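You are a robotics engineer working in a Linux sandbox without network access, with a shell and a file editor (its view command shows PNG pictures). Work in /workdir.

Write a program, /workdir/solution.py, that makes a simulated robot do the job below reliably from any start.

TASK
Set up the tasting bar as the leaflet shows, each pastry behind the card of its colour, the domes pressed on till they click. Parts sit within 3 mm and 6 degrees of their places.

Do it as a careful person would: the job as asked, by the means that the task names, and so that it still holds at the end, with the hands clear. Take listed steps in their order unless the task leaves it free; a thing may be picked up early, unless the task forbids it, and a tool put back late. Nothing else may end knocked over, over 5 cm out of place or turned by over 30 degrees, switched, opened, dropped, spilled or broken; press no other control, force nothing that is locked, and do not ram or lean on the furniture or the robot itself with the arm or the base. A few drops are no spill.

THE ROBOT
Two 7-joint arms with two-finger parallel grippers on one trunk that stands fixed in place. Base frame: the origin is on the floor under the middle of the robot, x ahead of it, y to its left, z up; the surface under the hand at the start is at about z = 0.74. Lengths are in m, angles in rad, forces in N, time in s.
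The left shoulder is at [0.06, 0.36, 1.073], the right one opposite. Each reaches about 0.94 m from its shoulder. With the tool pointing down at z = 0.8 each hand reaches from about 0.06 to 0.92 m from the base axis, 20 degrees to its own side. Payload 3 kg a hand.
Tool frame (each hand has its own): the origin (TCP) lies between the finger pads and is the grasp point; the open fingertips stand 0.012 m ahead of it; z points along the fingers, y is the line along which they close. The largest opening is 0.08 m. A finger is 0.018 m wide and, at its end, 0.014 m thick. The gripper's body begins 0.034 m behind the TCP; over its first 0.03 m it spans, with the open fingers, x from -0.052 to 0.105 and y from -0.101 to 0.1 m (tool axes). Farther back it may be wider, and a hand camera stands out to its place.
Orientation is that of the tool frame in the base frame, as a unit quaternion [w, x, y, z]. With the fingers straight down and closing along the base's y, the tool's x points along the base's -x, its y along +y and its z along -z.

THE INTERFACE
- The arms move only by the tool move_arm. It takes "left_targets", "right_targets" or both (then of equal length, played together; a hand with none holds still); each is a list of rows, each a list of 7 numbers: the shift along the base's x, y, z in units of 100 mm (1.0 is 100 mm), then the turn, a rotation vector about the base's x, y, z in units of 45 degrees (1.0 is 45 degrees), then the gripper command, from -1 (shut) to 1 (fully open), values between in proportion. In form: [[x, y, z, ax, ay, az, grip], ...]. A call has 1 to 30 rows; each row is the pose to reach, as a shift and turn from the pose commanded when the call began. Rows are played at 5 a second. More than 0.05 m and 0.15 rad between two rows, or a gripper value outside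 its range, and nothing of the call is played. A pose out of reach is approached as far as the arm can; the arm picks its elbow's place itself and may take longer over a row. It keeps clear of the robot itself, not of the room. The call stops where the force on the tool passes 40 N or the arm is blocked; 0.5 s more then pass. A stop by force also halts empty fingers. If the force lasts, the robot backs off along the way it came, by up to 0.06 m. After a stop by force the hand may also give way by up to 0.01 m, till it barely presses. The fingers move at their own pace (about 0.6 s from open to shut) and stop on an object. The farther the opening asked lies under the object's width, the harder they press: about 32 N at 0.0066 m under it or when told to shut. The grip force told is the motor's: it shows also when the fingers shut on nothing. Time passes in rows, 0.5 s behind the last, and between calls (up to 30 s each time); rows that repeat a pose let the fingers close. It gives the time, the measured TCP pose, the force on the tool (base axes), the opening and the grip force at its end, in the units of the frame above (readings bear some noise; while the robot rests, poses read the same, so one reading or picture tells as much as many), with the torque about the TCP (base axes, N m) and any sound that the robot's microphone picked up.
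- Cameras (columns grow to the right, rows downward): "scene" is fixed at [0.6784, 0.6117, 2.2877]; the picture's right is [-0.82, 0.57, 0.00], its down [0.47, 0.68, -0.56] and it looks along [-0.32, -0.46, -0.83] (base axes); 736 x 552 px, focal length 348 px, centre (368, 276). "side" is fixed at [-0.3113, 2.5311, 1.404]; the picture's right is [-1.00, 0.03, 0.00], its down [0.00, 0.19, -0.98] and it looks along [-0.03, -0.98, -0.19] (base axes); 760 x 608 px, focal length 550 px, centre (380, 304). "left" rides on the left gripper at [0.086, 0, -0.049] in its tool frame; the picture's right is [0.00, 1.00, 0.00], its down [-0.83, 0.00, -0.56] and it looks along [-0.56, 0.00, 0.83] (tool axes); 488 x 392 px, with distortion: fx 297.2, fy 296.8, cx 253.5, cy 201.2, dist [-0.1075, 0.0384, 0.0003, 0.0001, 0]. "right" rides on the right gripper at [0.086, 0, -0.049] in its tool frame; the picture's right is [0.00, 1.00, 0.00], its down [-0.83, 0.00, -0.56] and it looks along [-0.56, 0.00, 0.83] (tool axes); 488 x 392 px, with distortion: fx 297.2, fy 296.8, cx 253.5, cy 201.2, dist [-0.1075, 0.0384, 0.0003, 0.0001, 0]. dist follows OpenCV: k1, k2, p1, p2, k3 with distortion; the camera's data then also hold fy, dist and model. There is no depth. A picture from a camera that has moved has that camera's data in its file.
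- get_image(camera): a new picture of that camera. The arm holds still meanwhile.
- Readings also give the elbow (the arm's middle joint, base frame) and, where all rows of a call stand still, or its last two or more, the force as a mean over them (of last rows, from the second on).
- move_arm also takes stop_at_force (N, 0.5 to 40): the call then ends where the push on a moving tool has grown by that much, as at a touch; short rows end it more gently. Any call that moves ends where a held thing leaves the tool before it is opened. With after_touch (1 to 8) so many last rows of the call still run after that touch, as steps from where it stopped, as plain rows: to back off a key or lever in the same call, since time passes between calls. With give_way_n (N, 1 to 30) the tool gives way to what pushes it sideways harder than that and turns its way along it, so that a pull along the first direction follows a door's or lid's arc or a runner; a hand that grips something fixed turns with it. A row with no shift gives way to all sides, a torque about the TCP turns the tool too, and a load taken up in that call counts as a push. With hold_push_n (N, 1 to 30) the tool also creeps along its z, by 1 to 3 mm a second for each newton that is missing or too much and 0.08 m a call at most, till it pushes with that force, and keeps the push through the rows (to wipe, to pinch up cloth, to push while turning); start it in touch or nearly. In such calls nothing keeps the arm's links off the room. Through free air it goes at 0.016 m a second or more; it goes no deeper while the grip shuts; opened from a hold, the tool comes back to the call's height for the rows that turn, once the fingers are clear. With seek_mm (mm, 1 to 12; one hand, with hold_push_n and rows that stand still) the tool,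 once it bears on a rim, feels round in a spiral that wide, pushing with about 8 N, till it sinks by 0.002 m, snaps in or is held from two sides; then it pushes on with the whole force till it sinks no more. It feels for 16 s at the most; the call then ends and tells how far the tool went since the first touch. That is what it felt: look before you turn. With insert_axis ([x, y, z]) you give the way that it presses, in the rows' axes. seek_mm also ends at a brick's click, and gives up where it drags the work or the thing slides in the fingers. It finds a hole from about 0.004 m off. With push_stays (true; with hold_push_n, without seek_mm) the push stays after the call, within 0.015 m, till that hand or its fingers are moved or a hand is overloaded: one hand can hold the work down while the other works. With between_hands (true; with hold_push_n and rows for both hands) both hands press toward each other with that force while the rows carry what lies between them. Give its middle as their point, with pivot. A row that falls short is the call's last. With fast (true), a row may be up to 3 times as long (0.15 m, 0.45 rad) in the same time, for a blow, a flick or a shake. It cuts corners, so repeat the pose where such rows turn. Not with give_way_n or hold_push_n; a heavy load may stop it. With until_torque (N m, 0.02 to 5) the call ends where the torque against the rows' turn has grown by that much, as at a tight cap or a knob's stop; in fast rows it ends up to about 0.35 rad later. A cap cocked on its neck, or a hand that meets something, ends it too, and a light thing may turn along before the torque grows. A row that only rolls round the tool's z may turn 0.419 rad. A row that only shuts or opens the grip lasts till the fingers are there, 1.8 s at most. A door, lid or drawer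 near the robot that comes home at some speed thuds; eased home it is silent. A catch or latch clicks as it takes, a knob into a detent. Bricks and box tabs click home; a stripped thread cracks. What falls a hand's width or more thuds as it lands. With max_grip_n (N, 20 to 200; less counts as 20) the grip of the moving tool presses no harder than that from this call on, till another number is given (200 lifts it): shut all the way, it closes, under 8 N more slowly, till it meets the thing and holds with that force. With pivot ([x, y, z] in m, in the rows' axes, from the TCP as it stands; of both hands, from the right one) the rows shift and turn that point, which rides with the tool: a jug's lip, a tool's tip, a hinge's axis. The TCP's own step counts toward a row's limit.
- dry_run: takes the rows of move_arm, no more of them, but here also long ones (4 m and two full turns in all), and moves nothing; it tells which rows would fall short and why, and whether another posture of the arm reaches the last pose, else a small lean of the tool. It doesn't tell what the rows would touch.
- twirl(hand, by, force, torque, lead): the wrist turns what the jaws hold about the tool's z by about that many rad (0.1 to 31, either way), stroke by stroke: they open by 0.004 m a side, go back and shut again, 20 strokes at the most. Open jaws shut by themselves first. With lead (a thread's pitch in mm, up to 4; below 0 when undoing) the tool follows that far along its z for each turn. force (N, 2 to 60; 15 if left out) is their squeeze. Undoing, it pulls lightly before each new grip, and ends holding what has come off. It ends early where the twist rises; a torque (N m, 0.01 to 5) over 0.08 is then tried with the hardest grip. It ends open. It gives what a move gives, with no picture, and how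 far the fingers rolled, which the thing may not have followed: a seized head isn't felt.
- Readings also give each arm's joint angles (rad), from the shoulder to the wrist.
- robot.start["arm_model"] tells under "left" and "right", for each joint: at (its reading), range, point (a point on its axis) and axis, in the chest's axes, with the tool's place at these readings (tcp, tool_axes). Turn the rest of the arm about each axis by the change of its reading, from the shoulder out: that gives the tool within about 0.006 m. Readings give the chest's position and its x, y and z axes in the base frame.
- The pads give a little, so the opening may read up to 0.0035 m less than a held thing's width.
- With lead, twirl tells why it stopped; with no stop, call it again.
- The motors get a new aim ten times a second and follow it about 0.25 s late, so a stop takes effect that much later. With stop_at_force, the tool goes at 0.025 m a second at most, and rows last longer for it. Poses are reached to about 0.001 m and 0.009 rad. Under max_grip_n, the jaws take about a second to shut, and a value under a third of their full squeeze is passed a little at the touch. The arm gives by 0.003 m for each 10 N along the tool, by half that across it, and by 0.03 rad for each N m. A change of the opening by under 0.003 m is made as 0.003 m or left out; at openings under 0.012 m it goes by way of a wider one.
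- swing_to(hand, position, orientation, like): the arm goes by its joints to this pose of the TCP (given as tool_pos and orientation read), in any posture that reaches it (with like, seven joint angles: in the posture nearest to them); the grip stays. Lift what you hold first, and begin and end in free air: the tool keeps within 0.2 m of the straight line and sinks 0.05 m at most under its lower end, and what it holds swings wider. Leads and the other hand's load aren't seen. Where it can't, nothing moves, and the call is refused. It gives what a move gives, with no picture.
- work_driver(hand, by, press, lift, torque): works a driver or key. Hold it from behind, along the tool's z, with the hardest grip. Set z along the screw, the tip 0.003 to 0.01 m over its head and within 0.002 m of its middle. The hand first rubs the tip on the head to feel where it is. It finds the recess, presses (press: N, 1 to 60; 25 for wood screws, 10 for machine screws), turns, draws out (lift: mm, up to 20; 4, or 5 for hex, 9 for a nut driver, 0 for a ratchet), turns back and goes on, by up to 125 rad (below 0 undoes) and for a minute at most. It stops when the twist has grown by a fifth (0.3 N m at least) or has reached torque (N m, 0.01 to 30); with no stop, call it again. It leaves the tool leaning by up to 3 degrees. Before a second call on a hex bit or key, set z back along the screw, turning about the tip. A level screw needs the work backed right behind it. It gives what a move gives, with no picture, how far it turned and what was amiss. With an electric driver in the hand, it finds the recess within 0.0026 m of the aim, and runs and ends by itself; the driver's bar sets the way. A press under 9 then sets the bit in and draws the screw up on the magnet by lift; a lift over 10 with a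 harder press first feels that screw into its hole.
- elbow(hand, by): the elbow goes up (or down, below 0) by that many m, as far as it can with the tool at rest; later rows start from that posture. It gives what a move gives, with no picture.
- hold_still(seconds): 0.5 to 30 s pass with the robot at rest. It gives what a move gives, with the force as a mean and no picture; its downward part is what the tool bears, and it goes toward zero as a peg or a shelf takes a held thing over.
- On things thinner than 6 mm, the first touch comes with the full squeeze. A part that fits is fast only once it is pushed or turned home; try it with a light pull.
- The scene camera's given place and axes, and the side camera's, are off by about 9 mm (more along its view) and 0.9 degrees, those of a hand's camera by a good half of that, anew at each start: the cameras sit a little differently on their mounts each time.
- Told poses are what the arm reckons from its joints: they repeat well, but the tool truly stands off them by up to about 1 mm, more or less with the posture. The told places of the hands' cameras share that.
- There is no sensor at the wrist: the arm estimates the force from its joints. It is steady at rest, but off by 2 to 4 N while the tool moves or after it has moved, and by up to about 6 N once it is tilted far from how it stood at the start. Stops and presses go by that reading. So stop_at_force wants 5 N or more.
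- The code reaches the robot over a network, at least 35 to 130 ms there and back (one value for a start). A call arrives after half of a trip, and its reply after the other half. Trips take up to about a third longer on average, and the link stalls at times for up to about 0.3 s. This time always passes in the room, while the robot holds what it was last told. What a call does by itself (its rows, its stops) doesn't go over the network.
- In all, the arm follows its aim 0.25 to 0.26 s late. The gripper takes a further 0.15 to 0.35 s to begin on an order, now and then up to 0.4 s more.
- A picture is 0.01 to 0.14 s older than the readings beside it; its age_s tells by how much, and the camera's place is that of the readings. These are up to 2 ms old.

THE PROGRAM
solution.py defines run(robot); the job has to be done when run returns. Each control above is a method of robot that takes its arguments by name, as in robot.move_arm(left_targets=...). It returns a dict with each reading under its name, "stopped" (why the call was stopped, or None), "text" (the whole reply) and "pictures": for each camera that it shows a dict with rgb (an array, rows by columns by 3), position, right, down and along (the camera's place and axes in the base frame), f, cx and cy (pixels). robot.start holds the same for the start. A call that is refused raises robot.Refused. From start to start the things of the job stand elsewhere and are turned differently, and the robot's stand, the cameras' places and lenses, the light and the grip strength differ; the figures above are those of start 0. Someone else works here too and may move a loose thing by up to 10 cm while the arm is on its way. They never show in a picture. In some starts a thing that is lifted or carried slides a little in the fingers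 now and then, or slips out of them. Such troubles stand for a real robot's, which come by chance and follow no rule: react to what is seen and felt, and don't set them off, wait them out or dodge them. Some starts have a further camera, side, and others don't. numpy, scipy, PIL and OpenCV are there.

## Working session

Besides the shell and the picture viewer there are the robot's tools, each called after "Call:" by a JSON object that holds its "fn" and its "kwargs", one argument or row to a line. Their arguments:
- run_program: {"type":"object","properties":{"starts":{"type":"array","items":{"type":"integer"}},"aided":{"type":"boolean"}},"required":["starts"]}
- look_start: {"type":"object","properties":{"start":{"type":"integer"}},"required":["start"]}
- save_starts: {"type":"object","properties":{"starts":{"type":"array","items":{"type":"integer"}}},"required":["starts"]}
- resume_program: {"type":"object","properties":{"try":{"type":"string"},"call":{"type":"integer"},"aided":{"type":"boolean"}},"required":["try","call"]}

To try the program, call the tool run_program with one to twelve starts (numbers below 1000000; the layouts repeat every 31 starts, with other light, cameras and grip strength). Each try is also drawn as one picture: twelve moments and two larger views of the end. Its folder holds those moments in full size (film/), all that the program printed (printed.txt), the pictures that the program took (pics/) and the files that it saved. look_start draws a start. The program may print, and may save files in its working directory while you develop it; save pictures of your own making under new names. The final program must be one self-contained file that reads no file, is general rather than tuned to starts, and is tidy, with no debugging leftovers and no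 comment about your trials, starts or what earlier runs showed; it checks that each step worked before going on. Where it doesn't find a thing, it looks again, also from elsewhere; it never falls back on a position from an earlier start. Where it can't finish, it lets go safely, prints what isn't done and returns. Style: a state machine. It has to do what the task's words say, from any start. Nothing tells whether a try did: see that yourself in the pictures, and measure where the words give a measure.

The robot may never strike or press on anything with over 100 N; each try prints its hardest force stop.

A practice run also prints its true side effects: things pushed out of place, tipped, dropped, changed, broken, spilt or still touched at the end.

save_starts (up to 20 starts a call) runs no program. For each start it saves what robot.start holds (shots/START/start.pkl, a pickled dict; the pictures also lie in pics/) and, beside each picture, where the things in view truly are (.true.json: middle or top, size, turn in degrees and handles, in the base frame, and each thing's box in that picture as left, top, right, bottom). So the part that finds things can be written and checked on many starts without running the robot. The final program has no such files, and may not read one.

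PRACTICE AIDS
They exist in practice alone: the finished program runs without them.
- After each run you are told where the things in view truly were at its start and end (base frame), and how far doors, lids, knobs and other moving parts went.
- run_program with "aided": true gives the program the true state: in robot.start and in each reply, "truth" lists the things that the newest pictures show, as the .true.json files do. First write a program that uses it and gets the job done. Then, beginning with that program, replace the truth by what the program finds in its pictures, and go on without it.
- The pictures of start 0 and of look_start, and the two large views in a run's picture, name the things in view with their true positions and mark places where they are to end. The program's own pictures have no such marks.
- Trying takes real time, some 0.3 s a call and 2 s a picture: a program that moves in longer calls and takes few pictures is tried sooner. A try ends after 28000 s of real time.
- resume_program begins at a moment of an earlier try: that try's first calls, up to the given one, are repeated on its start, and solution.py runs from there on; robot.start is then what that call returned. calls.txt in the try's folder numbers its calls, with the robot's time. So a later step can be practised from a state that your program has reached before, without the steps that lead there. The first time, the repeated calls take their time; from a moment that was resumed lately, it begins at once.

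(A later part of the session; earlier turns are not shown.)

```bash
cd /workdir; cat dev/src/25_looks* dev/src/30_scene*
```

```text
# ---------------------------------------------------------------- the loose parts
# Tints are (log red/green, log green/blue, log lightness) against the table top.

PASTRY_TINTS = {'green': (-0.35, 0.35, -0.29), 'yellow': (0.05, 0.51, 0.0),
                'purple': (0.18, -0.58, -0.24), 'brown': (0.18, 0.07, -0.68)}
GLAZE_TINT = (0.22, 0.34, -0.27)
OFF_TEAL = np.array([1.0, -0.6, -0.4])
OFF_CARD = {'green': (1, -0.8, 0), 'yellow': (-0.3, -0.3, 1), 'purple': (0, 1, -0.8), 'brown': LIGHTER}
FLAVOUR_TESTS = {
    'green': lambda view: (view.red < -0.17) & (view.yellow > 0.15),
    'yellow': lambda view: (view.yellow > 0.42) & (np.abs(view.red - 0.04) < 0.12),
    'purple': lambda view: (view.yellow < -0.22) & (view.red > 0.0),
    'brown': lambda view: (view.red > 0.08) & (np.abs(view.yellow - 0.06) < 0.1) & (view.light < -0.45)}


def tint_colour(tint):
    log = np.array([tint[0], 0.0, -tint[1]])
    return np.exp(log - log.mean() + tint[2])


def is_white(view):
    return (view.red < -0.035) & (view.yellow < -0.03) & (view.red > -0.2) & (view.light > -0.6)


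def is_teal(view):
    return (view.red < -0.25) & (view.yellow < 0.08)


def is_black(view):
    return (view.light < -0.68) & (view.red < 0.07)


def is_brass(view):
    return (view.yellow > 0.25) & (view.red > -0.08) & (view.red < 0.15) & (view.light < -0.15)


def is_glaze(view):
    return (view.red > 0.13) & (view.yellow > 0.2) & (view.yellow < 0.5)


def is_dark_spot(view):
    return (view.light < cv2.blur(view.light, (31, 31)) - 0.15) & (view.red > 0.0) & (np.abs(view.yellow - 0.12) < 0.18)


def is_wood(view):
    return (view.red > -0.05) & (view.yellow > -0.06) & (view.light > -1.0)


# A grip: the opening to come with, the height of the fingertips over the part's underside, the tool's yaw to the
# part, the grasp point's shift along the tool's x, and a cost.
Grip = namedtuple('Grip', 'opening tips yaw shift cost', defaults=(0.0, 0.0, 0.0))


class Part:
    """A loose part of the bar. Its frame stands in the middle of its underside."""
    name = ''
    half, radius, height = (0.0, 0.0), 0.0, 0.0
    stands_at = 0.0         # its underside over the table where it is laid out
    seated_at = 0.0         # its underside over the table in its place on the board
    sunk = 0.0              # how deep it sits in that place
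    drop = 0.0              # how far over that place it has to be let go
    yaw_step = 0.0          # of the search; 0 for round parts
    grips = ()
    width = 0.0             # between the fingers
    grip_force = 200.0
    is_soft = False         # a soft part is held between fingers that only just touch it
    flip_cost = 0.0         # of setting it down with its back to the front

    def __init__(self, flavour=None):
        self.flavour = flavour
        self.frame = None   # None while it isn't known where it is
        self.seat = None    # its place on the board, once it is there

    def __str__(self):
        return f'{self.flavour} {self.name}' if self.flavour else self.name

    def solids(self, frame):
        return [Solid(frame, self.half, self.radius, 0.0, self.height)]

    def patches(self):
        raise NotImplementedError

    def outline(self, eye):
        raise NotImplementedError

    def held_outline(self, eye):
        return self.outline(eye)

    def sunk_outline(self, eye):
        """What shows of the outline where the part sits in a well, a slot or a holder."""
        outline = self.outline(eye)
        return outline[outline[:, 2] > self.sunk]


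class Cup(Part):
    name, radius, height, seated_at, sunk = 'cup', 0.026, 0.02, 0.022, 0.008
    grips, width, grip_force = [Grip(0.068, 0.011)], 0.051, 20.0
    BODY = revolved([(0.0238, 0), (0.0258, 0.003), (0.0258, 0.02)])

    def patches(self):
        return [Patch(is_white, 0.02, (0, 0), 0.026, 0.01)]

    def outline(self, eye):
        return self.rim_outline(eye) if unit(eye)[2] > 0.93 else silhouette(self.BODY, eye, 80, OFF_WHITE)

    @staticmethod
    def rim_outline(eye):
        return np.vstack([edge_ring((0, 0, 0.0197), 0.026, 48, OFF_WHITE), edge_ring((0, 0, 0.0197), 0.0233, 48, -OFF_WHITE)])


class Pastry(Part):
    name, radius, height, stands_at, seated_at, sunk = 'pastry', 0.0195, 0.0244, 0.004, 0.027, 0.015
    grips, drop = [Grip(0.056, 0.011), Grip(0.046, 0.011, cost=1.0)], 0.006
    width, grip_force, is_soft = 0.0365, 20.0, True
    BODY = revolved([(0.0165, 0), (0.0191, 0.0042), (0.0191, 0.0202), (0.0143, 0.0244)])

    def patches(self):
        dough = FLAVOUR_TESTS[self.flavour]
        return [Patch(is_glaze, 0.024, (0, 0), 0.008, 0.008),
                Patch(lambda view: dough(view) | is_glaze(view), 0.022, (0, 0), 0.019, 0.008),
                Patch(lambda view: ~dough(view), 0.024, (0, 0), 0.009, 0.008)]

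    def outline(self, eye, stretch=(1.0, 1.0, 1.0)):
        dough = tint_colour(PASTRY_TINTS[self.flavour])
        glaze = edge_ring((0, 0, self.height), 0.009, 50, unit(dough - tint_colour(GLAZE_TINT)))
        glaze[:, :3] *= stretch
        return np.vstack([glaze, silhouette(self.BODY * stretch, eye, 50, unit(dough.mean() - dough))])

    def held_outline(self, eye):
        return self.outline(eye, (1.0, 0.94, 1.03))


class Dome(Part):
    name, radius, height, seated_at, sunk = 'dome', 0.0295, 0.04, 0.038, 0.005
    grips, width = [Grip(0.04, 0.029)], 0.0145
    KNOB = revolved([(0.0074, 0.03), (0.0074, 0.039), (0.0065, 0.04)])

    def solids(self, frame):
        return [Solid(frame, self.half, self.radius, 0.0, 0.025), Solid(frame, self.half, 0.0075, 0.025, self.height)]

    def patches(self):
        return [Patch(is_teal, 0.035, (0, 0), 0.008, 0.008)]

    def outline(self, eye):
        knob = silhouette(self.KNOB, eye, 60, OFF_TEAL)
        return knob[(knob[:, 2] > 0.0301) | (knob[:, 3:5] @ unit(eye[:2]) < 0.3 * np.linalg.norm(knob[:, 3:5], axis=1))]


class Card(Part):
    name, half, height, stands_at, seated_at, sunk = 'card', (0.025, 0.0015), 0.036, 0.01, 0.018, 0.012
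    yaw_step, grip_force, flip_cost = 10 * DEG, 20.0, 20.0
    grips, width = [Grip(0.064, 0.0155, yaw=90 * DEG)], 0.05
    SHEET = corners((-0.025, 0.025), (-0.0015, 0.0015), (0, 0.036))

    def patches(self):
        test = is_dark_spot if self.flavour == 'brown' else FLAVOUR_TESTS[self.flavour]
        return [Patch(test, 0.032, (0.023, 0), 0.003, 0.012)]

    def outline(self, eye):
        return silhouette(self.SHEET, eye, 100, np.array(OFF_CARD[self.flavour]))


class Pot(Part):
    name, radius, height, seated_at, sunk = 'toothpick pot', 0.017, 0.066, 0.016, 0.014
    grips, width = [Grip(0.056, 0.031)], 0.033
    BODY = revolved([(0.0153, 0), (0.0168, 0.002), (0.0168, 0.046)])

    def patches(self):
        return [Patch(is_brass, z, (0, 0), 0.016, 0.01) for z in (0.018, 0.034)]

    def outline(self, eye, redder=0.0):
        return silhouette(self.BODY, eye, 80, np.array([redder, -1.0 - redder, 1.0]))

    def held_outline(self, eye):
        outline = self.outline(eye, 0.6)
        return outline[outline[:, 2] < 0.0455]

    def sunk_outline(self, eye):
        outline = self.outline(eye, 1.2)
        return outline[outline[:, 2] > self.sunk]


class Rod(Part):
    name, radius, height, stands_at, seated_at, sunk = 'rod', 0.008, 0.131, 0.008, 0.014, 0.016
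    grips, width = [Grip(0.04, 0.093)], 0.015
    SHAFT = revolved([(0.0077, 0.017), (0.0077, 0.1185)])
    PINS = revolved([(0.003, 0), (0.004, 0.001), (0.004, 0.017)]), revolved([(0.004, 0.1185), (0.004, 0.13), (0.003, 0.131)])

    def solids(self, frame):
        return [Solid(frame, self.half, 0.004, 0.0, self.height), Solid(frame, self.half, self.radius, 0.017, 0.119)]

    def patches(self):
        return [Patch(is_black, z, (0, 0), 0.007, 0.008) for z in (0.03, 0.065, 0.1)]

    def outline(self, eye):
        return silhouette(self.SHAFT, eye, 120, LIGHTER)

    def held_outline(self, eye):
        shaft, pin = silhouette(self.SHAFT, eye, 240, LIGHTER), silhouette(self.PINS[0], eye, 50, LIGHTER)
        return np.vstack([shaft[(shaft[:, 2] < 0.03) & (np.abs(shaft[:, 5]) < 0.4)], pin[pin[:, 2] < 0.01]])


class Sign(Part):
    name, half, height, seated_at, sunk, yaw_step = 'sign', (0.12, 0.009), 0.045, 0.133, 0.012, 4 * DEG
    width = 0.018
    grips = [Grip(opening, tips, shift=shift, cost=cost + 20 * shift) for shift in (0.046, 0.055, 0.064, 0.073)
             for opening, tips, cost in ((0.04, 0.025, 0.0), (0.028, 0.029, 2.0))]
    BLOCK = corners((-0.12, 0.12), (-0.009, 0.009), (0, 0.045))

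    def patches(self):
        return [Patch(is_teal, 0.04, (0.12, 0.009), 0, 0.015)]

    def outline(self, eye):
        return silhouette(self.BLOCK, eye, 240, OFF_TEAL)

    def sunk_outline(self, eye):
        return self.outline(eye)


class Seat:
    """A place on the board, and the places that have to be filled before it."""
    cost = 0.0

    def __init__(self, kind, x, y, flavour=None, needs=()):
        self.kind, self.flavour, self.needs = kind, flavour, needs
        self.frame = upright((x, y, kind.seated_at))
        self.depth = kind.sunk - kind.drop      # how far the part is brought in before it is let go

    def __str__(self):
        return str(self.kind(self.flavour))

    def takes(self, part):
        return isinstance(part, self.kind) and part.flavour == self.flavour

    def release_frame(self, board):
        return board @ self.frame @ Frame(self.kind.drop * UP)


class Spot:
    """A place off the board where a part can be set down for a while."""

    def __init__(self, frame, depth=0.0, cost=0.0):
        self.frame, self.depth, self.cost = frame, depth, cost

    def release_frame(self, board):
        return self.frame


def list_seats():
    """The places in the order of the leaflet's steps."""
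    cups = [Seat(Cup, x, WELL_Y) for x in WELL_X]
    pastries = [Seat(Pastry, x, WELL_Y, flavour, [cup]) for x, flavour, cup in zip(WELL_X, FLAVOURS, cups)]
    domes = [Seat(Dome, x, WELL_Y, needs=[pastry]) for x, pastry in zip(WELL_X, pastries)]
    cards = [Seat(Card, x, SLOT_Y, flavour) for x, flavour in zip(WELL_X, FLAVOURS)]
    rods = [Seat(Rod, x, HOLE_Y) for x in HOLE_X]
    return cups + pastries + domes + cards + [Seat(Pot, POT_WELL_X, WELL_Y)] + rods + [Seat(Sign, 0.0, HOLE_Y, needs=rods)]


# ---------------------------------------------------------------- where everything is

Holder = namedtuple('Holder', 'kind margin half_width height')
HOLDERS = (Holder(Pastry, 0.045, 0.036, 0.009), Holder(Card, 0.045, 0.016, 0.023), Holder(Rod, 0.022, 0.018, 0.025))
LEAST_MERIT, SURE_SHARE = 0.3, 0.7
SEAT_TOLERANCE = 0.004


class Scene:
    """What is known about the things on the table."""

    def __init__(self):
        self.board = self.leaflet = None
        self.holders = {}
        self.seats = list_seats()
        self.parts = ([Sign(), Pot()] + [Cup() for _ in WELL_X] + [Pastry(flavour) for flavour in FLAVOURS]
                      + [Dome() for _ in WELL_X] + [Rod() for _ in HOLE_X] + [Card(flavour) for flavour in FLAVOURS])
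        self.trodden = []       # places where things have stood, which are surely on the table
        self.mistaken = []      # (part, place) where a closer look did not find it

    # ---- the board

    def move_board(self, frame):
        self.board = frame
        for part in self.parts:
            if part.seat:
                self.put(part, part.seat)

    def put(self, part, seat):
        part.seat, part.frame = seat, self.board @ seat.frame

    def is_filled(self, seat):
        return any(part.seat is seat for part in self.parts)

    def is_covered(self, seat):
        return any(seat in part.seat.needs for part in self.parts if part.seat)

    def open_seats(self):
        return [seat for seat in self.seats if not self.is_filled(seat) and all(map(self.is_filled, seat.needs))]

    def on_board(self, place):
        return bool(np.all(np.abs(self.board.local(place)[:2]) < BOARD_HALF))

    def measure_board(self, view, board, seat, load):
        """Fits the board to one view, most exactly at this seat; the load's solids hide a part of it."""
        view = view.without([*load, *self.part_solids()])
        return fit_body([view], board_outline, board, (0.002, 0.002, 0, 0, 0, 0.004), about=board @ seat.frame)

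    def centre_on_cup(self, view, board, seat):
        """The board shifted so that this seat lies in the middle of its cup, which has some play in its well."""
        nominal = upright(board((*seat.frame.origin[:2], Cup.seated_at)))
        fit = fit_body([view], Cup.rim_outline, nominal, (0.001, 0.001, 0, 0, 0, 0), (6, 3, 2))
        shift = fit.frame.origin - nominal.origin
        return Frame(shift) @ board if fit.share > 0.45 and fit.count > 25 and np.linalg.norm(shift) < 0.0025 else board

    def find_board_again(self, views):
        views = [view.without(self.part_solids()) for view in views]
        guesses = [self.board] + [like(found, self.board) for found in [spot_board(views)] if found]
        fits = [fit_body(views, board_outline, guess, (0.01, 0.01, 0, 0, 0, 0.05), (6, 3, 2)) for guess in guesses]
        self.move_board(max(fits, key=lambda fit: fit.count).frame)

    # ---- what is in the way

    def furniture(self):
        """The board, the leaflet with its stand, and the tray, rack and stand that the parts are laid out in."""
        solids = list(self.holders.values())
        if self.board:
            solids.append(Solid(self.board, BOARD_HALF, 0.0, 0.0, BOARD_TOP))
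        if self.leaflet:
            sheet = self.leaflet.moved((0, 0, 0.004, -LEAFLET_LEAN, 0, 0)).moved((0, 0.05, 0, 0, 0, 0))
            solids.append(Solid(sheet, (LEAFLET_HALF, 0.05), 0.002, 0.0, LEAFLET_LENGTH))
        return solids

    def part_solids(self, but=None):
        return [solid for part in self.parts if part.frame and part is not but for solid in part.solids(part.frame)]

    def solids(self, but=None):
        return self.furniture() + self.part_solids(but)

    def lacking(self, parts):
        """The scene as it would be without these parts."""
        scene = copy.copy(self)
        scene.parts = [part for part in self.parts if part not in parts]
        return scene

    def note_holders(self):
        """Infers each holder from the parts that stand in it."""
        for holder in HOLDERS:
            places = [part.frame.origin for part in self.parts if isinstance(part, holder.kind) and part.frame
                      and abs(part.frame.origin[2] - TABLE_Z - part.stands_at) < 0.001]
            old = self.holders.get(holder)
            if len(places) > 1 and (old is None or old.distance(np.array(places)).max() > 0):
                a, b = max(itertools.combinations(places, 2), key=lambda pair: apart(*pair))
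                frame = upright((*(a + b)[:2] / 2, TABLE_Z), math.atan2(b[1] - a[1], b[0] - a[0]))
                self.holders[holder] = Solid(frame, (apart(a, b) / 2 + holder.margin, holder.half_width), 0.0, 0.0, holder.height)

    def home_of(self, part):
        """The spot where the part stands now."""
        is_held_up = part.frame.origin[2] > TABLE_Z + 0.006 and not self.on_board(part.frame.origin)
        return Spot(part.frame, part.sunk if is_held_up else 0.0)

    def free_spots(self, part, count=8):
        """Spots on the table, among the places where things have stood, as far from everything else as can be."""
        hull = cv2.convexHull(np.array(self.trodden, np.float32)[:, :2].copy())
        grid = np.array([p for p in corners(np.arange(*WORK_X, 0.02), np.arange(*WORK_Y, 0.02), [TABLE_Z])
                         if cv2.pointPolygonTest(hull, (p[0], p[1]), False) > 0 and apart(p, (0, 0)) < 0.75])
        room = np.min([solid.distance(grid + 0.008 * UP) for solid in self.solids()], axis=0) - max(part.half)
        spots = []
        while len(spots) < count and room.max() > part.radius + 0.035:
            best = grid[np.argmax(room)]
            spots.append(Spot(upright(best, self.board.yaw), cost=100 * max(0.0, 0.15 - room.max())))
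            room[np.linalg.norm(grid - best, axis=1) < 0.07] = 0.0
        return spots

    # ---- finding parts

    def clear_of(self, view, part, frame):
        """The view without what is hidden by other parts that stand between the camera and this frame."""
        distance = np.linalg.norm(frame((0, 0, part.height)) - view.place)
        return view.without([solid for other in self.parts if other is not part and other.frame and not isinstance(other, Dome)
                             and np.linalg.norm(other.frame((0, 0, other.height)) - view.place) < distance - 0.01
                             for solid in other.solids(other.frame)])

    def measure(self, part, views, frame, reaches=(8, 4, 2), may_turn=True):
        """Fits a standing part near this frame to the nearest views that show it."""
        line = frame(corners(np.array([0, -0.7, 0.7]) * part.half[0], [0], [0.6 * part.height]))
        near = sorted((view for view in views if view.inside(view.project(line)).any()),
                      key=lambda view: np.linalg.norm(view.place - line[0]))
        near = [self.clear_of(view, part, frame) for view in near[:4]]
        if not near:
            return Fit(frame, 0.0, 0)
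        is_sunk = frame.origin[2] > TABLE_Z + 0.006 and abs(frame.origin[2] - TABLE_Z - BOARD_TOP) > 0.001
        slack = (0.01, 0.01, 0, 0, 0, part.yaw_step * may_turn)
        return fit_body(near, part.sunk_outline if is_sunk else part.outline, frame, slack, reaches)

    def could_stand(self, part, frame):
        """Whether the part could be at this frame: on the board or beside it, and clear of the other known things."""
        if self.on_board(frame.origin) != (frame.origin[2] > TABLE_Z + 0.012):
            return False
        below = {seat for own in self.seats if own.takes(part) for need in own.needs for seat in (need, *need.needs)}
        others = self.lacking([other for other in self.parts if other.seat in below]).part_solids(but=part)
        if self.leaflet:
            others.append(Solid(self.leaflet.moved((0, 0.2, 0, 0, 0, 0)), (LEAFLET_HALF, 0.2), 0.0, 0.0, 1.0))
        return all(solid.distance(frame((0, 0, part.height / 2))) > 0.6 * part.radius + 0.002 for solid in others)

    def candidates(self, part, views, level, window=None):
        """Where such parts may stand on this level: (merit, frame), best first."""
        found = []
        for score, frame in spot(views, part.patches(), level, window, 0.002, part.yaw_step, 0.15, 8):
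            if self.could_stand(part, frame):
                fit = self.measure(part, views, frame)
                doubts = sum(str(other) == str(part) and apart(place, frame.origin) < 0.02 for other, place in self.mistaken)
                trust = 1.0 if window else on_table(views, frame) * 0.7 ** doubts
                if fit.count > 12:
                    found.append((fit.share * math.sqrt(score) * trust, like(fit.frame, FACING_ROBOT)))
        return sorted(found, key=lambda entry: -entry[0])

    def find_near(self, part, views, frame, reach):
        """The frame of the part if it stands within reach of this frame and on its level, else None."""
        fit = self.measure(part, views, frame)
        if fit.share > SURE_SHARE and fit.count > 25 and apart(fit.frame.origin, frame.origin) < 0.005:
            return fit.frame
        found = self.candidates(part, views, frame.origin[2], (frame.origin, reach + part.radius + max(part.half) + 0.02))
        found = [(merit / (1 + apart(at.origin, frame.origin) / 0.05), at) for merit, at in found
                 if merit > LEAST_MERIT and apart(at.origin, frame.origin) < reach]
        return like(max(found, key=lambda entry: entry[0])[1], frame) if found else None

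    def review(self, views):
        """Measures the known parts again and forgets those that are not there any more."""
        for part in self.parts:
            if part.seat and not self.is_covered(part.seat):
                fit = self.measure(part, views, part.frame, (4, 2))
                if fit.share < 0.25 or apart(fit.frame.origin, part.frame.origin) > 2 * SEAT_TOLERANCE:
                    part.seat = part.frame = None
            elif part.frame and not part.seat:
                part.frame = self.find_near(part, views, part.frame, 0.015)

    def find_missing(self, views, everywhere):
        """Looks for every part whose place isn't known: where such parts are laid out, or on every level."""
        for _, group in itertools.groupby([part for part in self.parts if not part.frame], key=str):
            group = list(group)
            first = group[0]
            heights = {first.stands_at: 1.0}
            if everywhere:
                heights = {0.0: 0.9, BOARD_TOP: 0.9, first.seated_at + first.sunk * isinstance(first, Dome): 0.9} | heights
            found = sorted(((merit * weight, frame) for height, weight in heights.items()
                            for merit, frame in self.candidates(first, views, TABLE_Z + height)), key=lambda entry: -entry[0])
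            for merit, frame in found:
                if group and merit > LEAST_MERIT and self.could_stand(group[0], frame):
                    self.note_found(group.pop(0), frame)
        self.note_holders()

    def note_found(self, part, frame):
        part.frame = frame
        self.trodden.append(frame.origin)
        for seat in self.open_seats():
            if seat.takes(part) and np.linalg.norm(self.board(seat.frame.origin) - frame.origin) < SEAT_TOLERANCE:
                self.put(part, seat)


FACING_ROBOT = upright((0, 0, 0), -90 * DEG)


def like(frame, other):
    """The frame, or the one turned half round, whichever points more like the other."""
    return frame if frame.axes[:, 0] @ other.axes[:, 0] >= 0 else frame.moved((0, 0, 0, 0, 0, math.pi))


def on_table(views, frame):
    """From 0 to 1: how surely this place is seen from several sides with wood, not the floor, round it."""
    ring = frame(edge_ring((0, 0, 0), 0.06, 24, LIGHTER)[:, :3])
    votes = [sample(is_wood(view).astype(np.float32), pixels)[view.sees(pixels)]
             for view in views for pixels in [view.project(ring)]]
    sides = sum(len(vote) > 12 for vote in votes)
    return min(1.0, np.concatenate(votes).mean() / 0.65) * (1.0 if sides > 1 else 0.8) if sides else 0.0


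def measure_held(view, part, held, least_share):
    """Fits a part in the fingers; it may have slid up or down since it was last seen at `held`.

    A flat part may also lean or be turned a little; that is believed if more than the least share fits.
    """
    def fit(down):
        slack = (0.0003 if down else 0.0007, 0.0003, 0.0015 if down else 0.0, 0, DEG + 0.2 * part.yaw_step, 0.1 * part.yaw_step)
        return fit_body([view], part.held_outline, Frame(-down * UP) @ before, slack, (4, 2) if down else (7, 4, 2), about=level)

    before, level = view.tool @ held, upright(view.tool.origin, tool_pose(view.tool, 0.0)[3])
    stayed = fit(0.0)
    slid = max((fit(0.003 * steps) for steps in (-2, -1, 1, 2, 3, 4, 5, 6, 7, 8)), key=lambda fit: fit.share)
    if slid.share > max(0.6, stayed.share + 0.2) and slid.count > 20:
        return slid._replace(frame=Frame((slid.frame.origin - before.origin) * UP) @ before)
    return stayed if part.yaw_step and stayed.share > least_share else stayed._replace(frame=before)
```

```bash
cd /workdir; cat dev/src/35_reach* dev/src/40_plan*
```

```text
# ---------------------------------------------------------------- reach and clearance

FINGERTIP, FINGER_HALF = 0.0124, 0.009
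UPPER_ARM, FOREARM, FOREARM_KINK = 0.3266, 0.3928, 12 * DEG
WRIST_BACK, WRIST_ASIDE, WRIST_RADIUS, WRIST_SWAY = 0.2104, 0.088, 0.056, 0.028


def balls(x, y, z, radius):
    """Balls (x, y, z, radius) that fill the shell of a box."""
    lines = [np.linspace(low + radius, high - radius, max(1, math.ceil((high - low - 2 * radius) / (1.7 * radius)) + 1))
             if high - low > 2 * radius else np.array([(low + high) / 2]) for low, high in (x, y, z)]
    centres = corners(*lines)
    shell = np.any((centres == centres.min(axis=0)) | (centres == centres.max(axis=0)), axis=1)
    return np.c_[centres[shell], np.full(shell.sum(), radius)]


HAND = np.vstack([
    balls((-0.024, 0.024), (-0.106, 0.106), (-0.056, -0.031), 0.0125),
    balls((-0.034, 0.034), (-0.106, 0.106), (-0.12, -0.052), 0.034),
    balls((-0.058, -0.028), (-0.019, 0.019), (-0.088, -0.039), 0.012),
    balls((0.069, 0.112), (-0.02, 0.02), (-0.088, -0.043), 0.011),
    balls((0.03, 0.09), (-0.02, 0.02), (-0.11, -0.07), 0.02),
    balls((-0.075, 0.075), (-0.075, 0.075), (-0.15, -0.1), 0.025),
    balls((-0.048, 0.048), (-0.048, 0.048), (-0.3, -0.12), 0.048)])


def fingers(opening):
    inner = opening / 2
    finger = np.vstack([balls((-FINGER_HALF, FINGER_HALF), (inner, inner + 0.014), (-0.006, FINGERTIP), 0.0035),
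                        balls((-0.01, 0.01), (inner + 0.004, inner + 0.02), (-0.02, -0.004), 0.008),
                        balls((-0.011, 0.011), (inner + 0.006, inner + 0.028), (-0.04, -0.016), 0.011)])
    return np.vstack([finger, finger * [1, -1, 1, 1]])


def load_balls(part, held):
    """Balls round a part that sits at the frame `held` in the tool."""
    x, y = np.add(part.half, part.radius)
    shell = balls((-x, x), (-y, y), (0, part.height), 0.008)
    shell = shell[np.hypot(shell[:, 0], shell[:, 1]) < max(x, y) + (0.0 if part.radius else 1.0)]
    return np.c_[held(shell[:, :3]), shell[:, 3]]


def forearm_angle(length):
    """Between the forearm and the line from the wrist to the shoulder, which is this long."""
    return np.arccos(np.clip((FOREARM ** 2 + length ** 2 - UPPER_ARM ** 2) / (2 * FOREARM * length), -1, 1)) + FOREARM_KINK


def wrists(arm, poses):
    """Where the wrist is at each pose if the elbow is up."""
    back = -tool_axes(poses)[:, :, 2]
    wrist = on_axis = poses[:, :3] + WRIST_BACK * back
    for _ in range(2):
        line = unit(arm.shoulder - wrist)
        angle = forearm_angle(np.linalg.norm(arm.shoulder - wrist, axis=1))[:, None]
        forearm = line * np.cos(angle) + unit(UP - line * line[:, 2:]) * np.sin(angle)
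        wrist = on_axis + WRIST_ASIDE * unit(forearm - back * np.sum(forearm * back, axis=1)[:, None])
    return wrist


def ease(arm, poses):
    """How far each pose stays from the arm's limits: 1 or more is easy, 0 or less can't be held."""
    line = wrists(arm, poses) - arm.shoulder
    length, azimuth = np.linalg.norm(line, axis=1), np.arctan2(line[:, 1], line[:, 0])
    forearm_slope = forearm_angle(length) - np.arcsin(line[:, 2] / length)
    along = tool_axes(poses)[:, :, 2]
    tool_slope = np.arctan2(-along[:, 2], along[:, 0] * np.cos(azimuth) + along[:, 1] * np.sin(azimuth))
    roll = arm.side * (poses[:, 3] - azimuth)
    return np.min([(0.7165 - length) / 0.02, (length - 0.25) / 0.05, (tool_slope - forearm_slope - 5 * DEG) / (15 * DEG),
                   (roll - arm.yaw_range[0] - 8 * DEG) / (15 * DEG), (arm.yaw_range[1] - 8 * DEG - roll) / (15 * DEG)], axis=0)


def clearance(poses, body, solids, arm=None):
    """The gap, up to 25 mm, between the balls of a body at each pose and the solids or the table.

    With an arm, its wrist and the near end of its forearm count too.
    """
    centres = poses[:, None, :3] + np.einsum('nij,kj->nki', tool_axes(poses), body[:, :3])
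    radii = body[:, 3]
    if arm:
        wrist = wrists(arm, poses)[:, None]
        inward = unit(arm.shoulder - wrist)
        sway = np.cross(UP, inward) * np.array([-WRIST_SWAY, WRIST_SWAY])[:, None]
        centres = np.hstack([centres, wrist + sway, wrist + inward * np.array([0.07, 0.14])[:, None]])
        radii = np.r_[radii, [WRIST_RADIUS] * 4]
    radii = np.broadcast_to(radii, centres.shape[:2])
    bottoms = centres[..., 2] - radii
    gaps = np.minimum(bottoms - TABLE_Z, 0.025)
    span = (centres - radii[..., None]).min(axis=(0, 1)), (centres + radii[..., None]).max(axis=(0, 1))
    for solid in solids:
        low, high = solid.bounds[0] - 0.025, solid.bounds[1] + 0.025
        if np.any(low > span[1]) or np.any(high < span[0]):
            continue
        near = ((bottoms < high[2]) & (centres[..., 0] + radii > low[0]) & (centres[..., 0] - radii < high[0])
                & (centres[..., 1] + radii > low[1]) & (centres[..., 1] - radii < high[1]))
        gaps[near] = np.minimum(gaps[near], solid.distance(centres[near]) - radii[near])
    return gaps.min(axis=1)


def find_route(arm, start, goal, solids, body):
    """Waypoints from start to goal: up, across at the lowest height that is clear, and down. None if there are none."""
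    def pulled_in(pose, pitch_share):
        inward = unit((arm.shoulder - pose[:3]) * [1, 1, 0])
        distance = apart(pose, arm.shoulder)
        return np.r_[pose[:3] + (distance - np.clip(distance, 0.5, 0.66)) * inward, pose[3], pose[4:] * pitch_share]

    def is_clear(waypoints, margin):
        poses = np.array(spaced(waypoints, 0.015, 0.12))
        return ease(arm, poses).min() > least_ease and clearance(poses, body, solids, arm).min() > margin

    ends = np.array([start, goal])
    least_ease = min(0.0, ease(arm, ends).min() - 0.1)
    start_gap, goal_gap = np.minimum(clearance(ends, body, solids, arm) - 0.003, 0.002)
    for lift in (0.0, 0.015, 0.03, 0.05, 0.07, 0.09, 0.12, 0.15, 0.19, 0.24, 0.3):
        a, b = (raised(end, max(0.0, ends[:, 2].min() + lift - end[2])) for end in ends)
        if not (is_clear([start, a], start_gap) and is_clear([b, goal], goal_gap)):
            break
        for way in ([a, b], [a, raised(b, a[2] - b[2]), b], [a, pulled_in(a, 1), pulled_in(b, 1), b],
                    [a, pulled_in(a, 0), pulled_in(b, 0), b]):
            if is_clear(way, 0.014):
                return way + [goal]
    return None


# ---------------------------------------------------------------- choosing a hand and a grip

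PITCHES = np.array([0, 10, -10, 20, -20, 28, 35, 42, 48]) * DEG
LOOK_HEIGHT = 0.06

Hold = namedtuple('Hold', 'cost grip frame')        # frame: the part in the tool's axes
Stance = namedtuple('Stance', 'cost pose flipped')
Plan = namedtuple('Plan', 'cost arm part seat hold pick place')


def holds(part):
    """The ways to hold the part: each of its grips with each pitch of the tool, the cheapest first."""
    found = []
    for grip, pitch in itertools.product(part.grips, PITCHES):
        height = grip.tips + FINGERTIP * math.cos(pitch) + FINGER_HALF * abs(math.sin(pitch))
        tool = tool_frame(pose_at(turn(grip.yaw * UP) @ (-grip.shift, 0, height), grip.yaw, pitch))
        found.append(Hold(grip.cost + abs(pitch) / (10 * DEG), grip, tool.inverse()))
    return sorted(found, key=lambda hold: hold.cost)


def stances(arm, part, held, frame, opening, solids):
    """The tool poses that have the held part at this frame, in any turn that looks alike, with a cost for tight ones."""
    spins = np.arange(0, 360, 180 if part.yaw_step else 10) * DEG
    axes = frame.axes @ Rotation.from_rotvec(np.outer(spins, UP)).as_matrix() @ held.axes.T
    poses = np.c_[frame.origin - axes @ held.origin, Rotation.from_matrix(axes @ TOOL_DOWN).as_euler('ZYX')]
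    poses = np.vstack([poses + [0, 0, 0, turns * 2 * math.pi, 0, 0] for turns in (-1, 0, 1)])
    eases = np.minimum(ease(arm, poses), ease(arm, raised(poses, LOOK_HEIGHT)))
    poses, flipped, eases = poses[eases > 0], np.tile(spins > 0, 3)[eases > 0], eases[eases > 0]
    if not len(poses):
        return []
    hand_gap = np.min([clearance(raised(poses, z), HAND, solids, arm) for z in (0.0, LOOK_HEIGHT)], axis=0)
    hand_gap = np.minimum(hand_gap, clearance(poses, HAND, part.solids(frame)) + 0.006)
    finger_gap = np.min([clearance(raised(poses, z), fingers(opening), solids) for z in (0.0, 0.015, 0.03)], axis=0)
    costs = (6 * np.clip(1 - hand_gap / 0.02, 0, 1) ** 2 + 6 * np.clip(1 - finger_gap / 0.008, 0, 1) ** 2
             + 3 * np.clip(1 - eases, 0, 1) ** 2)
    usable = (hand_gap > 0.001) & (finger_gap > 0.001)
    return [Stance(*entry) for entry in zip(costs[usable], poses[usable], flipped[usable])]


def release_opening(part):
    return part.width + 0.009


def travel_cost(a, b):
    return 2 * apart(a, b) + 0.5 * abs(a[3] - b[3])


def make_plans(scene, arms, jobs, failed):
    """Yields ways to do one of the jobs, each a part of one kind and its seat; the cheapest first.

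    Ways that resemble one of the failed plans cost more.
    """
    def setback(arm, part, pose):
        return 3 * sum(old.arm is arm and old.part is part and np.linalg.norm(old.pick[3:] - pose[3:]) < 25 * DEG for old in failed)

    plans = []
    solids = {part: scene.solids(but=part) for part, _ in jobs}
    for hold in holds(jobs[0][0]):
        plans.sort(key=lambda plan: plan.cost)
        while plans and plans[0].cost < hold.cost + 1.5:
            yield plans.pop(0)
        for arm in arms:
            now, picks, places = arm.pose, {}, {}
            for part, seat in jobs:
                if part not in picks:
                    picks[part] = [pick._replace(cost=pick.cost + setback(arm, part, pick.pose)) for pick in
                                   stances(arm, part, hold.frame, part.frame, hold.grip.opening, solids[part])]
                if picks[part] and seat not in places:
                    places[seat] = stances(arm, part, hold.frame, seat.release_frame(scene.board),
                                           release_opening(part), solids[part])
                pairs = [Plan(hold.cost + seat.cost + pick.cost + place.cost + part.flip_cost * (pick.flipped != place.flipped)
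                              + travel_cost(now, pick.pose) + travel_cost(pick.pose, place.pose),
                              arm, part, seat, hold, pick.pose, place.pose)
                         for pick in picks[part] for place in places[seat]]
                plans += sorted(pairs, key=lambda plan: plan.cost)[:3]
    yield from sorted(plans, key=lambda plan: plan.cost)


def hand_body(opening, part=None, held=None):
    return np.vstack([HAND, fingers(opening)] + ([load_balls(part, held)] if held else []))


def has_routes(scene, plan):
    """Whether the hand finds a clear way to the part, and with it to its seat."""
    arm, part = plan.arm, plan.part
    return bool(find_route(arm, arm.pose, raised(plan.pick, LOOK_HEIGHT), scene.solids(), hand_body(plan.hold.grip.opening))
                and find_route(arm, raised(plan.pick, 0.03), raised(plan.place, LOOK_HEIGHT), scene.solids(but=part),
                               hand_body(part.width, part, plan.hold.frame)))


def best_plan(scene, arms, jobs, failed):
    plans = itertools.islice(make_plans(scene, arms, jobs, failed), 40) if jobs else ()
    return next((plan for plan in plans if has_routes(scene, plan)), None)


def clearing_plan(scene, arms, jobs, movable, failed):
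    """A plan that sets aside a part which is in the way of the jobs, or else brings a job's own part nearer."""
    def set_aside(parts):
        plans = (best_plan(scene, arms, [(part, spot) for spot in scene.free_spots(part)], failed) for part in parts)
        return next(filter(None, plans), None)

    wanted = [part for part, _ in jobs]
    near = sorted((part for part in movable if part not in wanted),
                  key=lambda part: min(apart(part.frame.origin, other.frame.origin) for other in wanted) - part.height)[:4]
    for size in (1, 2, 3):
        for group in itertools.combinations(near, size):
            plan = best_plan(scene.lacking(group), arms, jobs, failed) and set_aside(group)
            if plan:
                return plan
    return set_aside(part for part in movable if part in wanted)
```

```bash
cd /workdir; cat dev/src/50_job*
```

```text
# ---------------------------------------------------------------- the job

# Survey poses of the left hand (x, y, z, yaw, pitch in degrees); the right hand takes their mirror images.
# The second round looks from elsewhere.
SURVEYS = (((0.42, 0.48, 1.12, 0, 15), (0.68, 0.42, 1.12, 0, 5), (0.66, 0.07, 1.12, 10, 5),
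            (0.45, 0.08, 1.12, 0, 15), (0.63, 0.08, 1.03, -110, 10), (0.60, 0.0, 1.0, 45, 10)),
           ((0.40, 0.52, 1.04, 60, 10), (0.62, 0.56, 1.04, 70, 10), (0.70, 0.32, 1.04, -170, -10),
            (0.68, 0.12, 1.06, -60, 10), (0.42, 0.22, 1.02, -50, 10)))
MOST_TRIES, MOST_MISSES, MOST_SURVEYS = 7, 14, 30
TOUCH, MOST_PRESS = 5.0, 33.0
SOFT_SINK = 0.004


class State(Enum):
    SURVEY = auto()
    CHOOSE = auto()
    APPROACH = auto()
    GRASP = auto()
    CARRY = auto()
    AIM = auto()
    INSERT = auto()
    PRESS = auto()
    RELEASE = auto()
    CHECK = auto()
    PUT_BACK = auto()
    FINISH = auto()
    DONE = auto()


class Job:
    """The state machine: each state is the method of its name and returns the next state."""

    def __init__(self, robot):
        self.link = Link(robot)
        self.arms = [Arm(self.link, 'left'), Arm(self.link, 'right')]
        self.scene = Scene()
        self.surveys = 0
        self.rounds, self.views = 0, []     # survey rounds and their views since anything was last touched
        self.lost_at = None                 # where to look more closely in the next survey
        self.tries, self.failed_plans, self.given_up = Counter(), [], set()
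        self.doubted = set()                # seats at which the board seemed moved
        self.plan = self.arm = self.part = None
        self.seat = self.fallbacks = None   # where the part is taken, and where it can be put back
        self.held = None                    # its frame in the tool, while it is held
        self.held_share = None              # how well its outline fitted there at best
        self.board = None                   # the board as this hand's camera has it
        self.known_poses = {}               # tool poses that are known to have the part at a seat
        self.goal = self.misses = self.spiral = None

    def run(self):
        state = State.SURVEY
        while state is not State.DONE:
            try:
                state = getattr(self, state.name.lower())()
            except self.link.robot.Refused as refusal:
                print('The robot refused:', refusal)
                state = State.DONE if state is State.FINISH else State.FINISH
        for seat in self.scene.seats:
            if not self.scene.is_filled(seat):
                print('Not done:', seat)

    # ---- helpers

    def travel(self, arm, goal):
        """Takes the hand, with what it holds, to the goal by a clear way. Returns whether it got there."""
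        load = (self.part, self.held) if self.held and arm is self.arm else ()
        route = find_route(arm, arm.pose, goal, self.scene.solids(), hand_body(arm.opening, *load))
        return bool(route) and arm.can_follow(route) and arm.move(*route)

    def park(self, arms):
        for arm in arms:
            is_parked = np.linalg.norm(arm.pose[:3] - arm.park[:3]) < 0.02 or self.travel(arm, arm.park)
            if not is_parked:
                arm.rise(max(0.03, 0.98 - arm.pose[2]))
                is_parked = self.travel(arm, arm.park)
            if arm.twist > 0.15 if is_parked else arm.pose[2] > 0.95:
                arm.swing_home()

    def look_round(self, arm):
        """Views from the survey's poses and from round the place where a part was lost."""
        self.park(self.arms)
        arm.set_opening(FULL_OPENING)
        poses = [pose_at((x, y * arm.side, z), yaw * arm.side * DEG, pitch * DEG)
                 for x, y, z, yaw, pitch in SURVEYS[self.rounds % len(SURVEYS)]]
        if self.lost_at is not None and arm is self.arm:
            x, y = self.lost_at[:2] - arm.shoulder[:2]
            poses += [pose_at((*self.lost_at[:2], TABLE_Z + 0.2), math.atan2(y, x) + yaw * DEG, 10 * DEG) for yaw in (-60, 0, 60)]
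        return [arm.look() for pose in poses if self.travel(arm, pose)]

    def find_board(self):
        """Finds the board and calibrates both cameras on it."""
        own_views = [[view for view in self.views if view.camera is arm.camera] for arm in self.arms]
        if not all(own_views):
            return
        for views in own_views:
            views[0].camera.correction[:3] = find_pads(views)
            for view in views:
                view.update()
        coarse = spot_board(self.views)
        fits = [calibrate(views, coarse) for views in own_views] if coarse else []
        if fits and min(fit.share for fit in fits) > 0.3:
            a, b = (fit.frame for fit in fits)
            self.scene.board = upright((*(a.origin + b.origin)[:2] / 2, TABLE_Z), a.yaw + wrap(b.yaw - a.yaw) / 2)

    def fail(self, what):
        """Counts a failed try on the present part."""
        print(f'{self.part}: {what}')
        self.tries[self.part] += 1
        self.failed_plans.append(self.plan)

    def lose(self, what):
        """Backs off and has the part looked for."""
        self.fail(what)
        self.held = self.part.frame = None
        self.lost_at = self.arm.pose[:3]
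        self.arm.rise(max(0.01, TABLE_Z + self.part.height + 0.1 - self.arm.pose[2]))
        return State.SURVEY

    def aim_hand(self, frame):
        """Notes that the part stands at this frame and sets the goal so that the planned hold fits it."""
        hold, pick = self.plan.hold.frame, self.plan.pick
        planned = tool_frame(pick) @ hold
        self.part.frame = frame if self.part.yaw_step else upright(frame.origin, planned.yaw)
        self.goal = tool_pose(like(self.part.frame, planned) @ hold.inverse(), pick[3])

    def close_on_part(self):
        arm, part = self.arm, self.part
        if part.is_soft:
            snug = part.width - 0.0006 * min(self.tries[part], 3)
            arm.set_opening(part.width + 0.004, max_grip_n=part.grip_force)
            arm.cradle([snug - 0.0013] * 2 + [snug] * 2, SOFT_SINK)
        else:
            arm.set_opening(0.0, max_grip_n=part.grip_force)
        pose = arm.pose
        self.held = tool_frame(pose_at(pose, self.goal[3], pose[4])).inverse() @ part.frame
        self.held.origin[1], self.held_share = 0.0, SURE_SHARE

    def feels_part(self):
        return 0.003 < self.arm.opening < self.part.width + 0.004 and self.arm.squeeze > 0.8

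    def watch_part(self):
        """Looks at the held part and notes if it has slid. Returns the view, or None if the part is gone."""
        arm, part = self.arm, self.part
        view = arm.look()
        fit = measure_held(view, part, self.held, self.held_share)
        if not (self.feels_part() or part.is_soft and fit.share > 0.4):
            if part.is_soft:
                arm.set_opening(part.width - 0.003)
            if not self.feels_part():
                return None
        self.held, self.held_share = view.tool.inverse() @ fit.frame, max(self.held_share, fit.share)
        return view

    def watch_board(self, view, load):
        """Notes where this view has the board at the seat. Returns False if the board seems to have been moved."""
        scene, seat = self.scene, self.seat
        fit = scene.measure_board(view, self.board, seat, load)
        if fit.share < 0.35 or apart(fit.frame(seat.frame.origin), scene.board(seat.frame.origin)) > SEAT_TOLERANCE:
            return seat in self.doubted or fit.count < 10 and self.board is not scene.board
        if fit.count > 25:
            self.board = fit.frame
        return True

    def has_clicked(self):
        return any('snap' in sound or 'click' in sound for sound in self.link.sounds)

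    def set_down_here(self):
        """Lowers the held part until it touches something."""
        lowest = (self.arm.tool @ self.held).origin[2]
        self.seat = Spot(self.arm.tool @ self.held)
        self.arm.lower(raised(self.arm.pose, TABLE_Z - lowest), TOUCH)

    # ---- states

    def survey(self):
        """Looks over the whole table with both hands and finds the board, the leaflet and the parts."""
        scene = self.scene
        for arm in self.arms:
            self.views += self.look_round(arm)
        self.surveys, self.rounds, self.lost_at = self.surveys + 1, self.rounds + 1, None
        if scene.board:
            scene.find_board_again(self.views)
        else:
            self.find_board()
        if scene.board:
            scene.leaflet = find_leaflet(self.views) or scene.leaflet
            scene.review(self.views)
            scene.find_missing(self.views, everywhere=self.surveys > 1)
        if self.rounds < len(SURVEYS) and not all(part.frame for part in scene.parts):
            return State.SURVEY
        return State.CHOOSE if scene.board else State.FINISH

    def choose(self):
        """Picks the next part of the first unfinished step, with a hand and a grip for it."""
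        scene = self.scene
        may_survey = not self.rounds and self.surveys < MOST_SURVEYS
        waiting = [seat for seat in scene.open_seats() if seat not in self.given_up]
        if not waiting:
            return State.SURVEY if may_survey else State.FINISH
        step = [seat for seat in waiting if seat.kind is waiting[0].kind]
        loose = [part for part in scene.parts if part.frame and not part.seat and self.tries[part] < MOST_TRIES]
        jobs = [(part, seat) for seat in step for part in loose if seat.takes(part)]
        self.plan = best_plan(scene, self.arms, jobs, self.failed_plans)
        if jobs and not self.plan:
            movable = [part for part in loose if not isinstance(part, Card)]
            self.plan = clearing_plan(scene, self.arms, jobs, movable, self.failed_plans)
        if self.plan:
            self.arm, self.part, self.seat = self.plan.arm, self.plan.part, self.plan.seat
            self.tries[self.part] += isinstance(self.seat, Spot)
            return State.APPROACH
        if may_survey:
            return State.SURVEY
        self.given_up.update(step)
        return State.CHOOSE

    def approach(self):
        """Goes over the part and looks where it is now."""
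        arm, part, scene = self.arm, self.part, self.scene
        self.rounds, self.views = 0, []
        self.park(other for other in self.arms if other is not arm or arm.twist > 0.45)
        if arm.asked_opening != self.plan.hold.grip.opening:
            arm.set_opening(self.plan.hold.grip.opening)
        if not self.travel(arm, raised(self.plan.pick, LOOK_HEIGHT)):
            self.fail('the hand did not get over it')
            return State.CHOOSE
        frame = scene.find_near(part, [arm.look()], part.frame, 0.015)
        if frame is None:
            scene.mistaken.append((part, part.frame.origin))
            return self.lose('not where it was')
        if apart(frame.origin, part.frame.origin) > 0.005:
            self.tries[part] += 1
            part.frame = frame
            return State.CHOOSE
        self.aim_hand(frame)
        return State.GRASP

    def grasp(self):
        """Goes down round the part, looks at it once more, closes the fingers and lifts it."""
        arm, part, scene = self.arm, self.part, self.scene
        over = SOFT_SINK * part.is_soft
        arm.move(raised(self.goal, LOOK_HEIGHT - 0.005))
        if arm.lower(raised(self.goal, over), TOUCH) > 0.002:
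            return self.lose('the hand met something on its way down')
        fit = scene.measure(part, [arm.look()], part.frame, may_turn=False)
        if fit.share < 0.35 or apart(fit.frame.origin, part.frame.origin) > 0.005:
            return self.lose('not between the fingers')
        self.aim_hand(fit.frame)
        arm.move(raised(self.goal, over))
        self.close_on_part()
        if not part.is_soft and abs(arm.opening - part.width) > 0.004:
            arm.set_opening(self.plan.hold.grip.opening)
            return self.lose('missed by the fingers')
        self.fallbacks = [scene.home_of(part), *scene.free_spots(part, 3)]
        self.known_poses = {self.seat: [self.plan.place], self.fallbacks[0]: [self.goal]}
        part.frame = None
        arm.rise(0.03, speed=0.05)
        return State.CARRY if self.watch_part() else self.lose('slipped out')

    def carry(self):
        """Takes the part over its place."""
        arm, part, scene = self.arm, self.part, self.scene
        options = stances(arm, part, self.held, self.seat.release_frame(scene.board), release_opening(part), scene.solids())
        options.sort(key=lambda stance: stance.cost + part.flip_cost * stance.flipped + travel_cost(arm.pose, stance.pose))
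        self.board, self.misses, self.spiral = scene.board, 0, 0
        for pose in [stance.pose for stance in options[:6]] + self.known_poses.get(self.seat, []):
            if self.travel(arm, raised(pose, LOOK_HEIGHT)):
                return State.AIM
            if not self.watch_part():
                return self.lose('slipped out')
        self.fail('no way to its place')
        return State.PUT_BACK

    def aim(self):
        """Measures the part in the fingers and the board, and brings the part close over its place."""
        arm, part, seat = self.arm, self.part, self.seat
        for is_close in (False, True)[self.misses > 0:]:
            view = self.watch_part()
            if not view:
                return self.lose('slipped out')
            now = arm.tool @ self.held
            if isinstance(seat, Seat) and not self.watch_board(view, part.solids(now)):
                self.doubted.add(seat)
                self.fail('the board is not where it was')
                return State.PUT_BACK
            board = self.board
            if isinstance(seat, Seat) and isinstance(part, (Pastry, Dome)):
                board = self.scene.centre_on_cup(view.without(part.solids(now) * part.is_soft), board, seat)
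            target = seat.release_frame(board)
            target = like(target, now) if part.yaw_step else upright(target.origin, now.yaw)
            self.goal = tool_pose(target @ self.held.inverse(), arm.yaw)
            if not is_close:
                arm.move(raised(self.goal, arm.pose[2] - self.goal[2] - 0.003))
                arm.lower(raised(self.goal, seat.depth + 0.012), TOUCH + 1)
        return State.INSERT

    def insert(self):
        """Lowers the part into its place; after each landing on the rim, at the next point of a small spiral."""
        arm, part, seat = self.arm, self.part, self.seat
        angle, radius = 2.4 * self.spiral, 0.0006 * math.sqrt(self.spiral)
        goal = self.goal + [radius * math.cos(angle), radius * math.sin(angle), 0, 0, 0, 0]
        self.link.sounds.clear()
        arm.lower(raised(goal, seat.depth + 0.004), TOUCH + 1)
        left = arm.lower(goal, TOUCH + 1, 0.002) if seat.depth else arm.lower(raised(goal, -0.006), TOUCH, 0.001)
        if not part.is_soft and not self.feels_part():
            return self.lose('slipped out')
        is_dome = isinstance(part, Dome) and isinstance(seat, Seat)
        if not seat.depth or left < 0.45 * seat.depth or is_dome and self.has_clicked():
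            return State.PRESS if is_dome else State.RELEASE
        self.misses, self.spiral, self.held_share = self.misses + 1, self.spiral + 1, SURE_SHARE + 0.1
        if left > seat.depth + 0.002:       # it touched early, so it has slid down in the fingers
            self.held = arm.tool.inverse() @ Frame((seat.depth - left) * UP) @ arm.tool @ self.held
            self.spiral = 0
        arm.rise(seat.depth + 0.006)
        if self.misses < MOST_MISSES:
            return State.AIM
        self.fail('does not go in')
        arm.rise(0.03)
        return State.PUT_BACK

    def press(self):
        """Presses the dome down until it clicks. If the hand leans or it won't click, leaves it for a new grip."""
        arm = self.arm
        for _ in range(24 if abs(self.goal[4]) < 24 * DEG else 0):
            if self.has_clicked() or arm.push > MOST_PRESS:
                break
            arm.nudge(-0.0015 * UP)
        arm.nudge(0.0003 * max(0.0, arm.push - 2) * UP)
        if not self.has_clicked():
            self.fail('has not clicked')
            self.seat = Spot(self.seat.release_frame(self.board))
        return State.RELEASE

    def release(self):
        """Opens the fingers and takes the hand up."""
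        self.arm.set_opening(release_opening(self.part))
        self.held = None
        self.arm.rise(LOOK_HEIGHT)
        return State.CHECK

    def check(self):
        """Looks whether the part stands where it was to go."""
        part, seat, scene = self.part, self.seat, self.scene
        view = self.arm.look()
        if isinstance(seat, Spot):
            part.frame = scene.find_near(part, [view], seat.frame, 0.015)
            if not part.frame:
                return self.lose('did not stay where it was set down')
            return State.CHOOSE if seat is self.plan.seat else State.SURVEY
        self.watch_board(view, part.solids(self.board @ seat.frame))
        fit = scene.measure(part, [view], self.board @ seat.frame)
        if fit.share < 0.35 or apart(fit.frame.origin, self.board(seat.frame.origin)) > SEAT_TOLERANCE:
            return self.lose('is not in its place')
        scene.put(part, seat)
        return State.CHOOSE

    def put_back(self):
        """Chooses where to set down a part that can't be brought to its place."""
        if self.fallbacks:
            self.seat = self.fallbacks.pop(0)
            return State.CARRY
        self.set_down_here()
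        return State.RELEASE

    def finish(self):
        """Sets down what is still held and takes both hands away."""
        if self.held:
            self.set_down_here()
            self.release()
        self.park(self.arms)
        return State.DONE


def run(robot):
    Job(robot).run()
```

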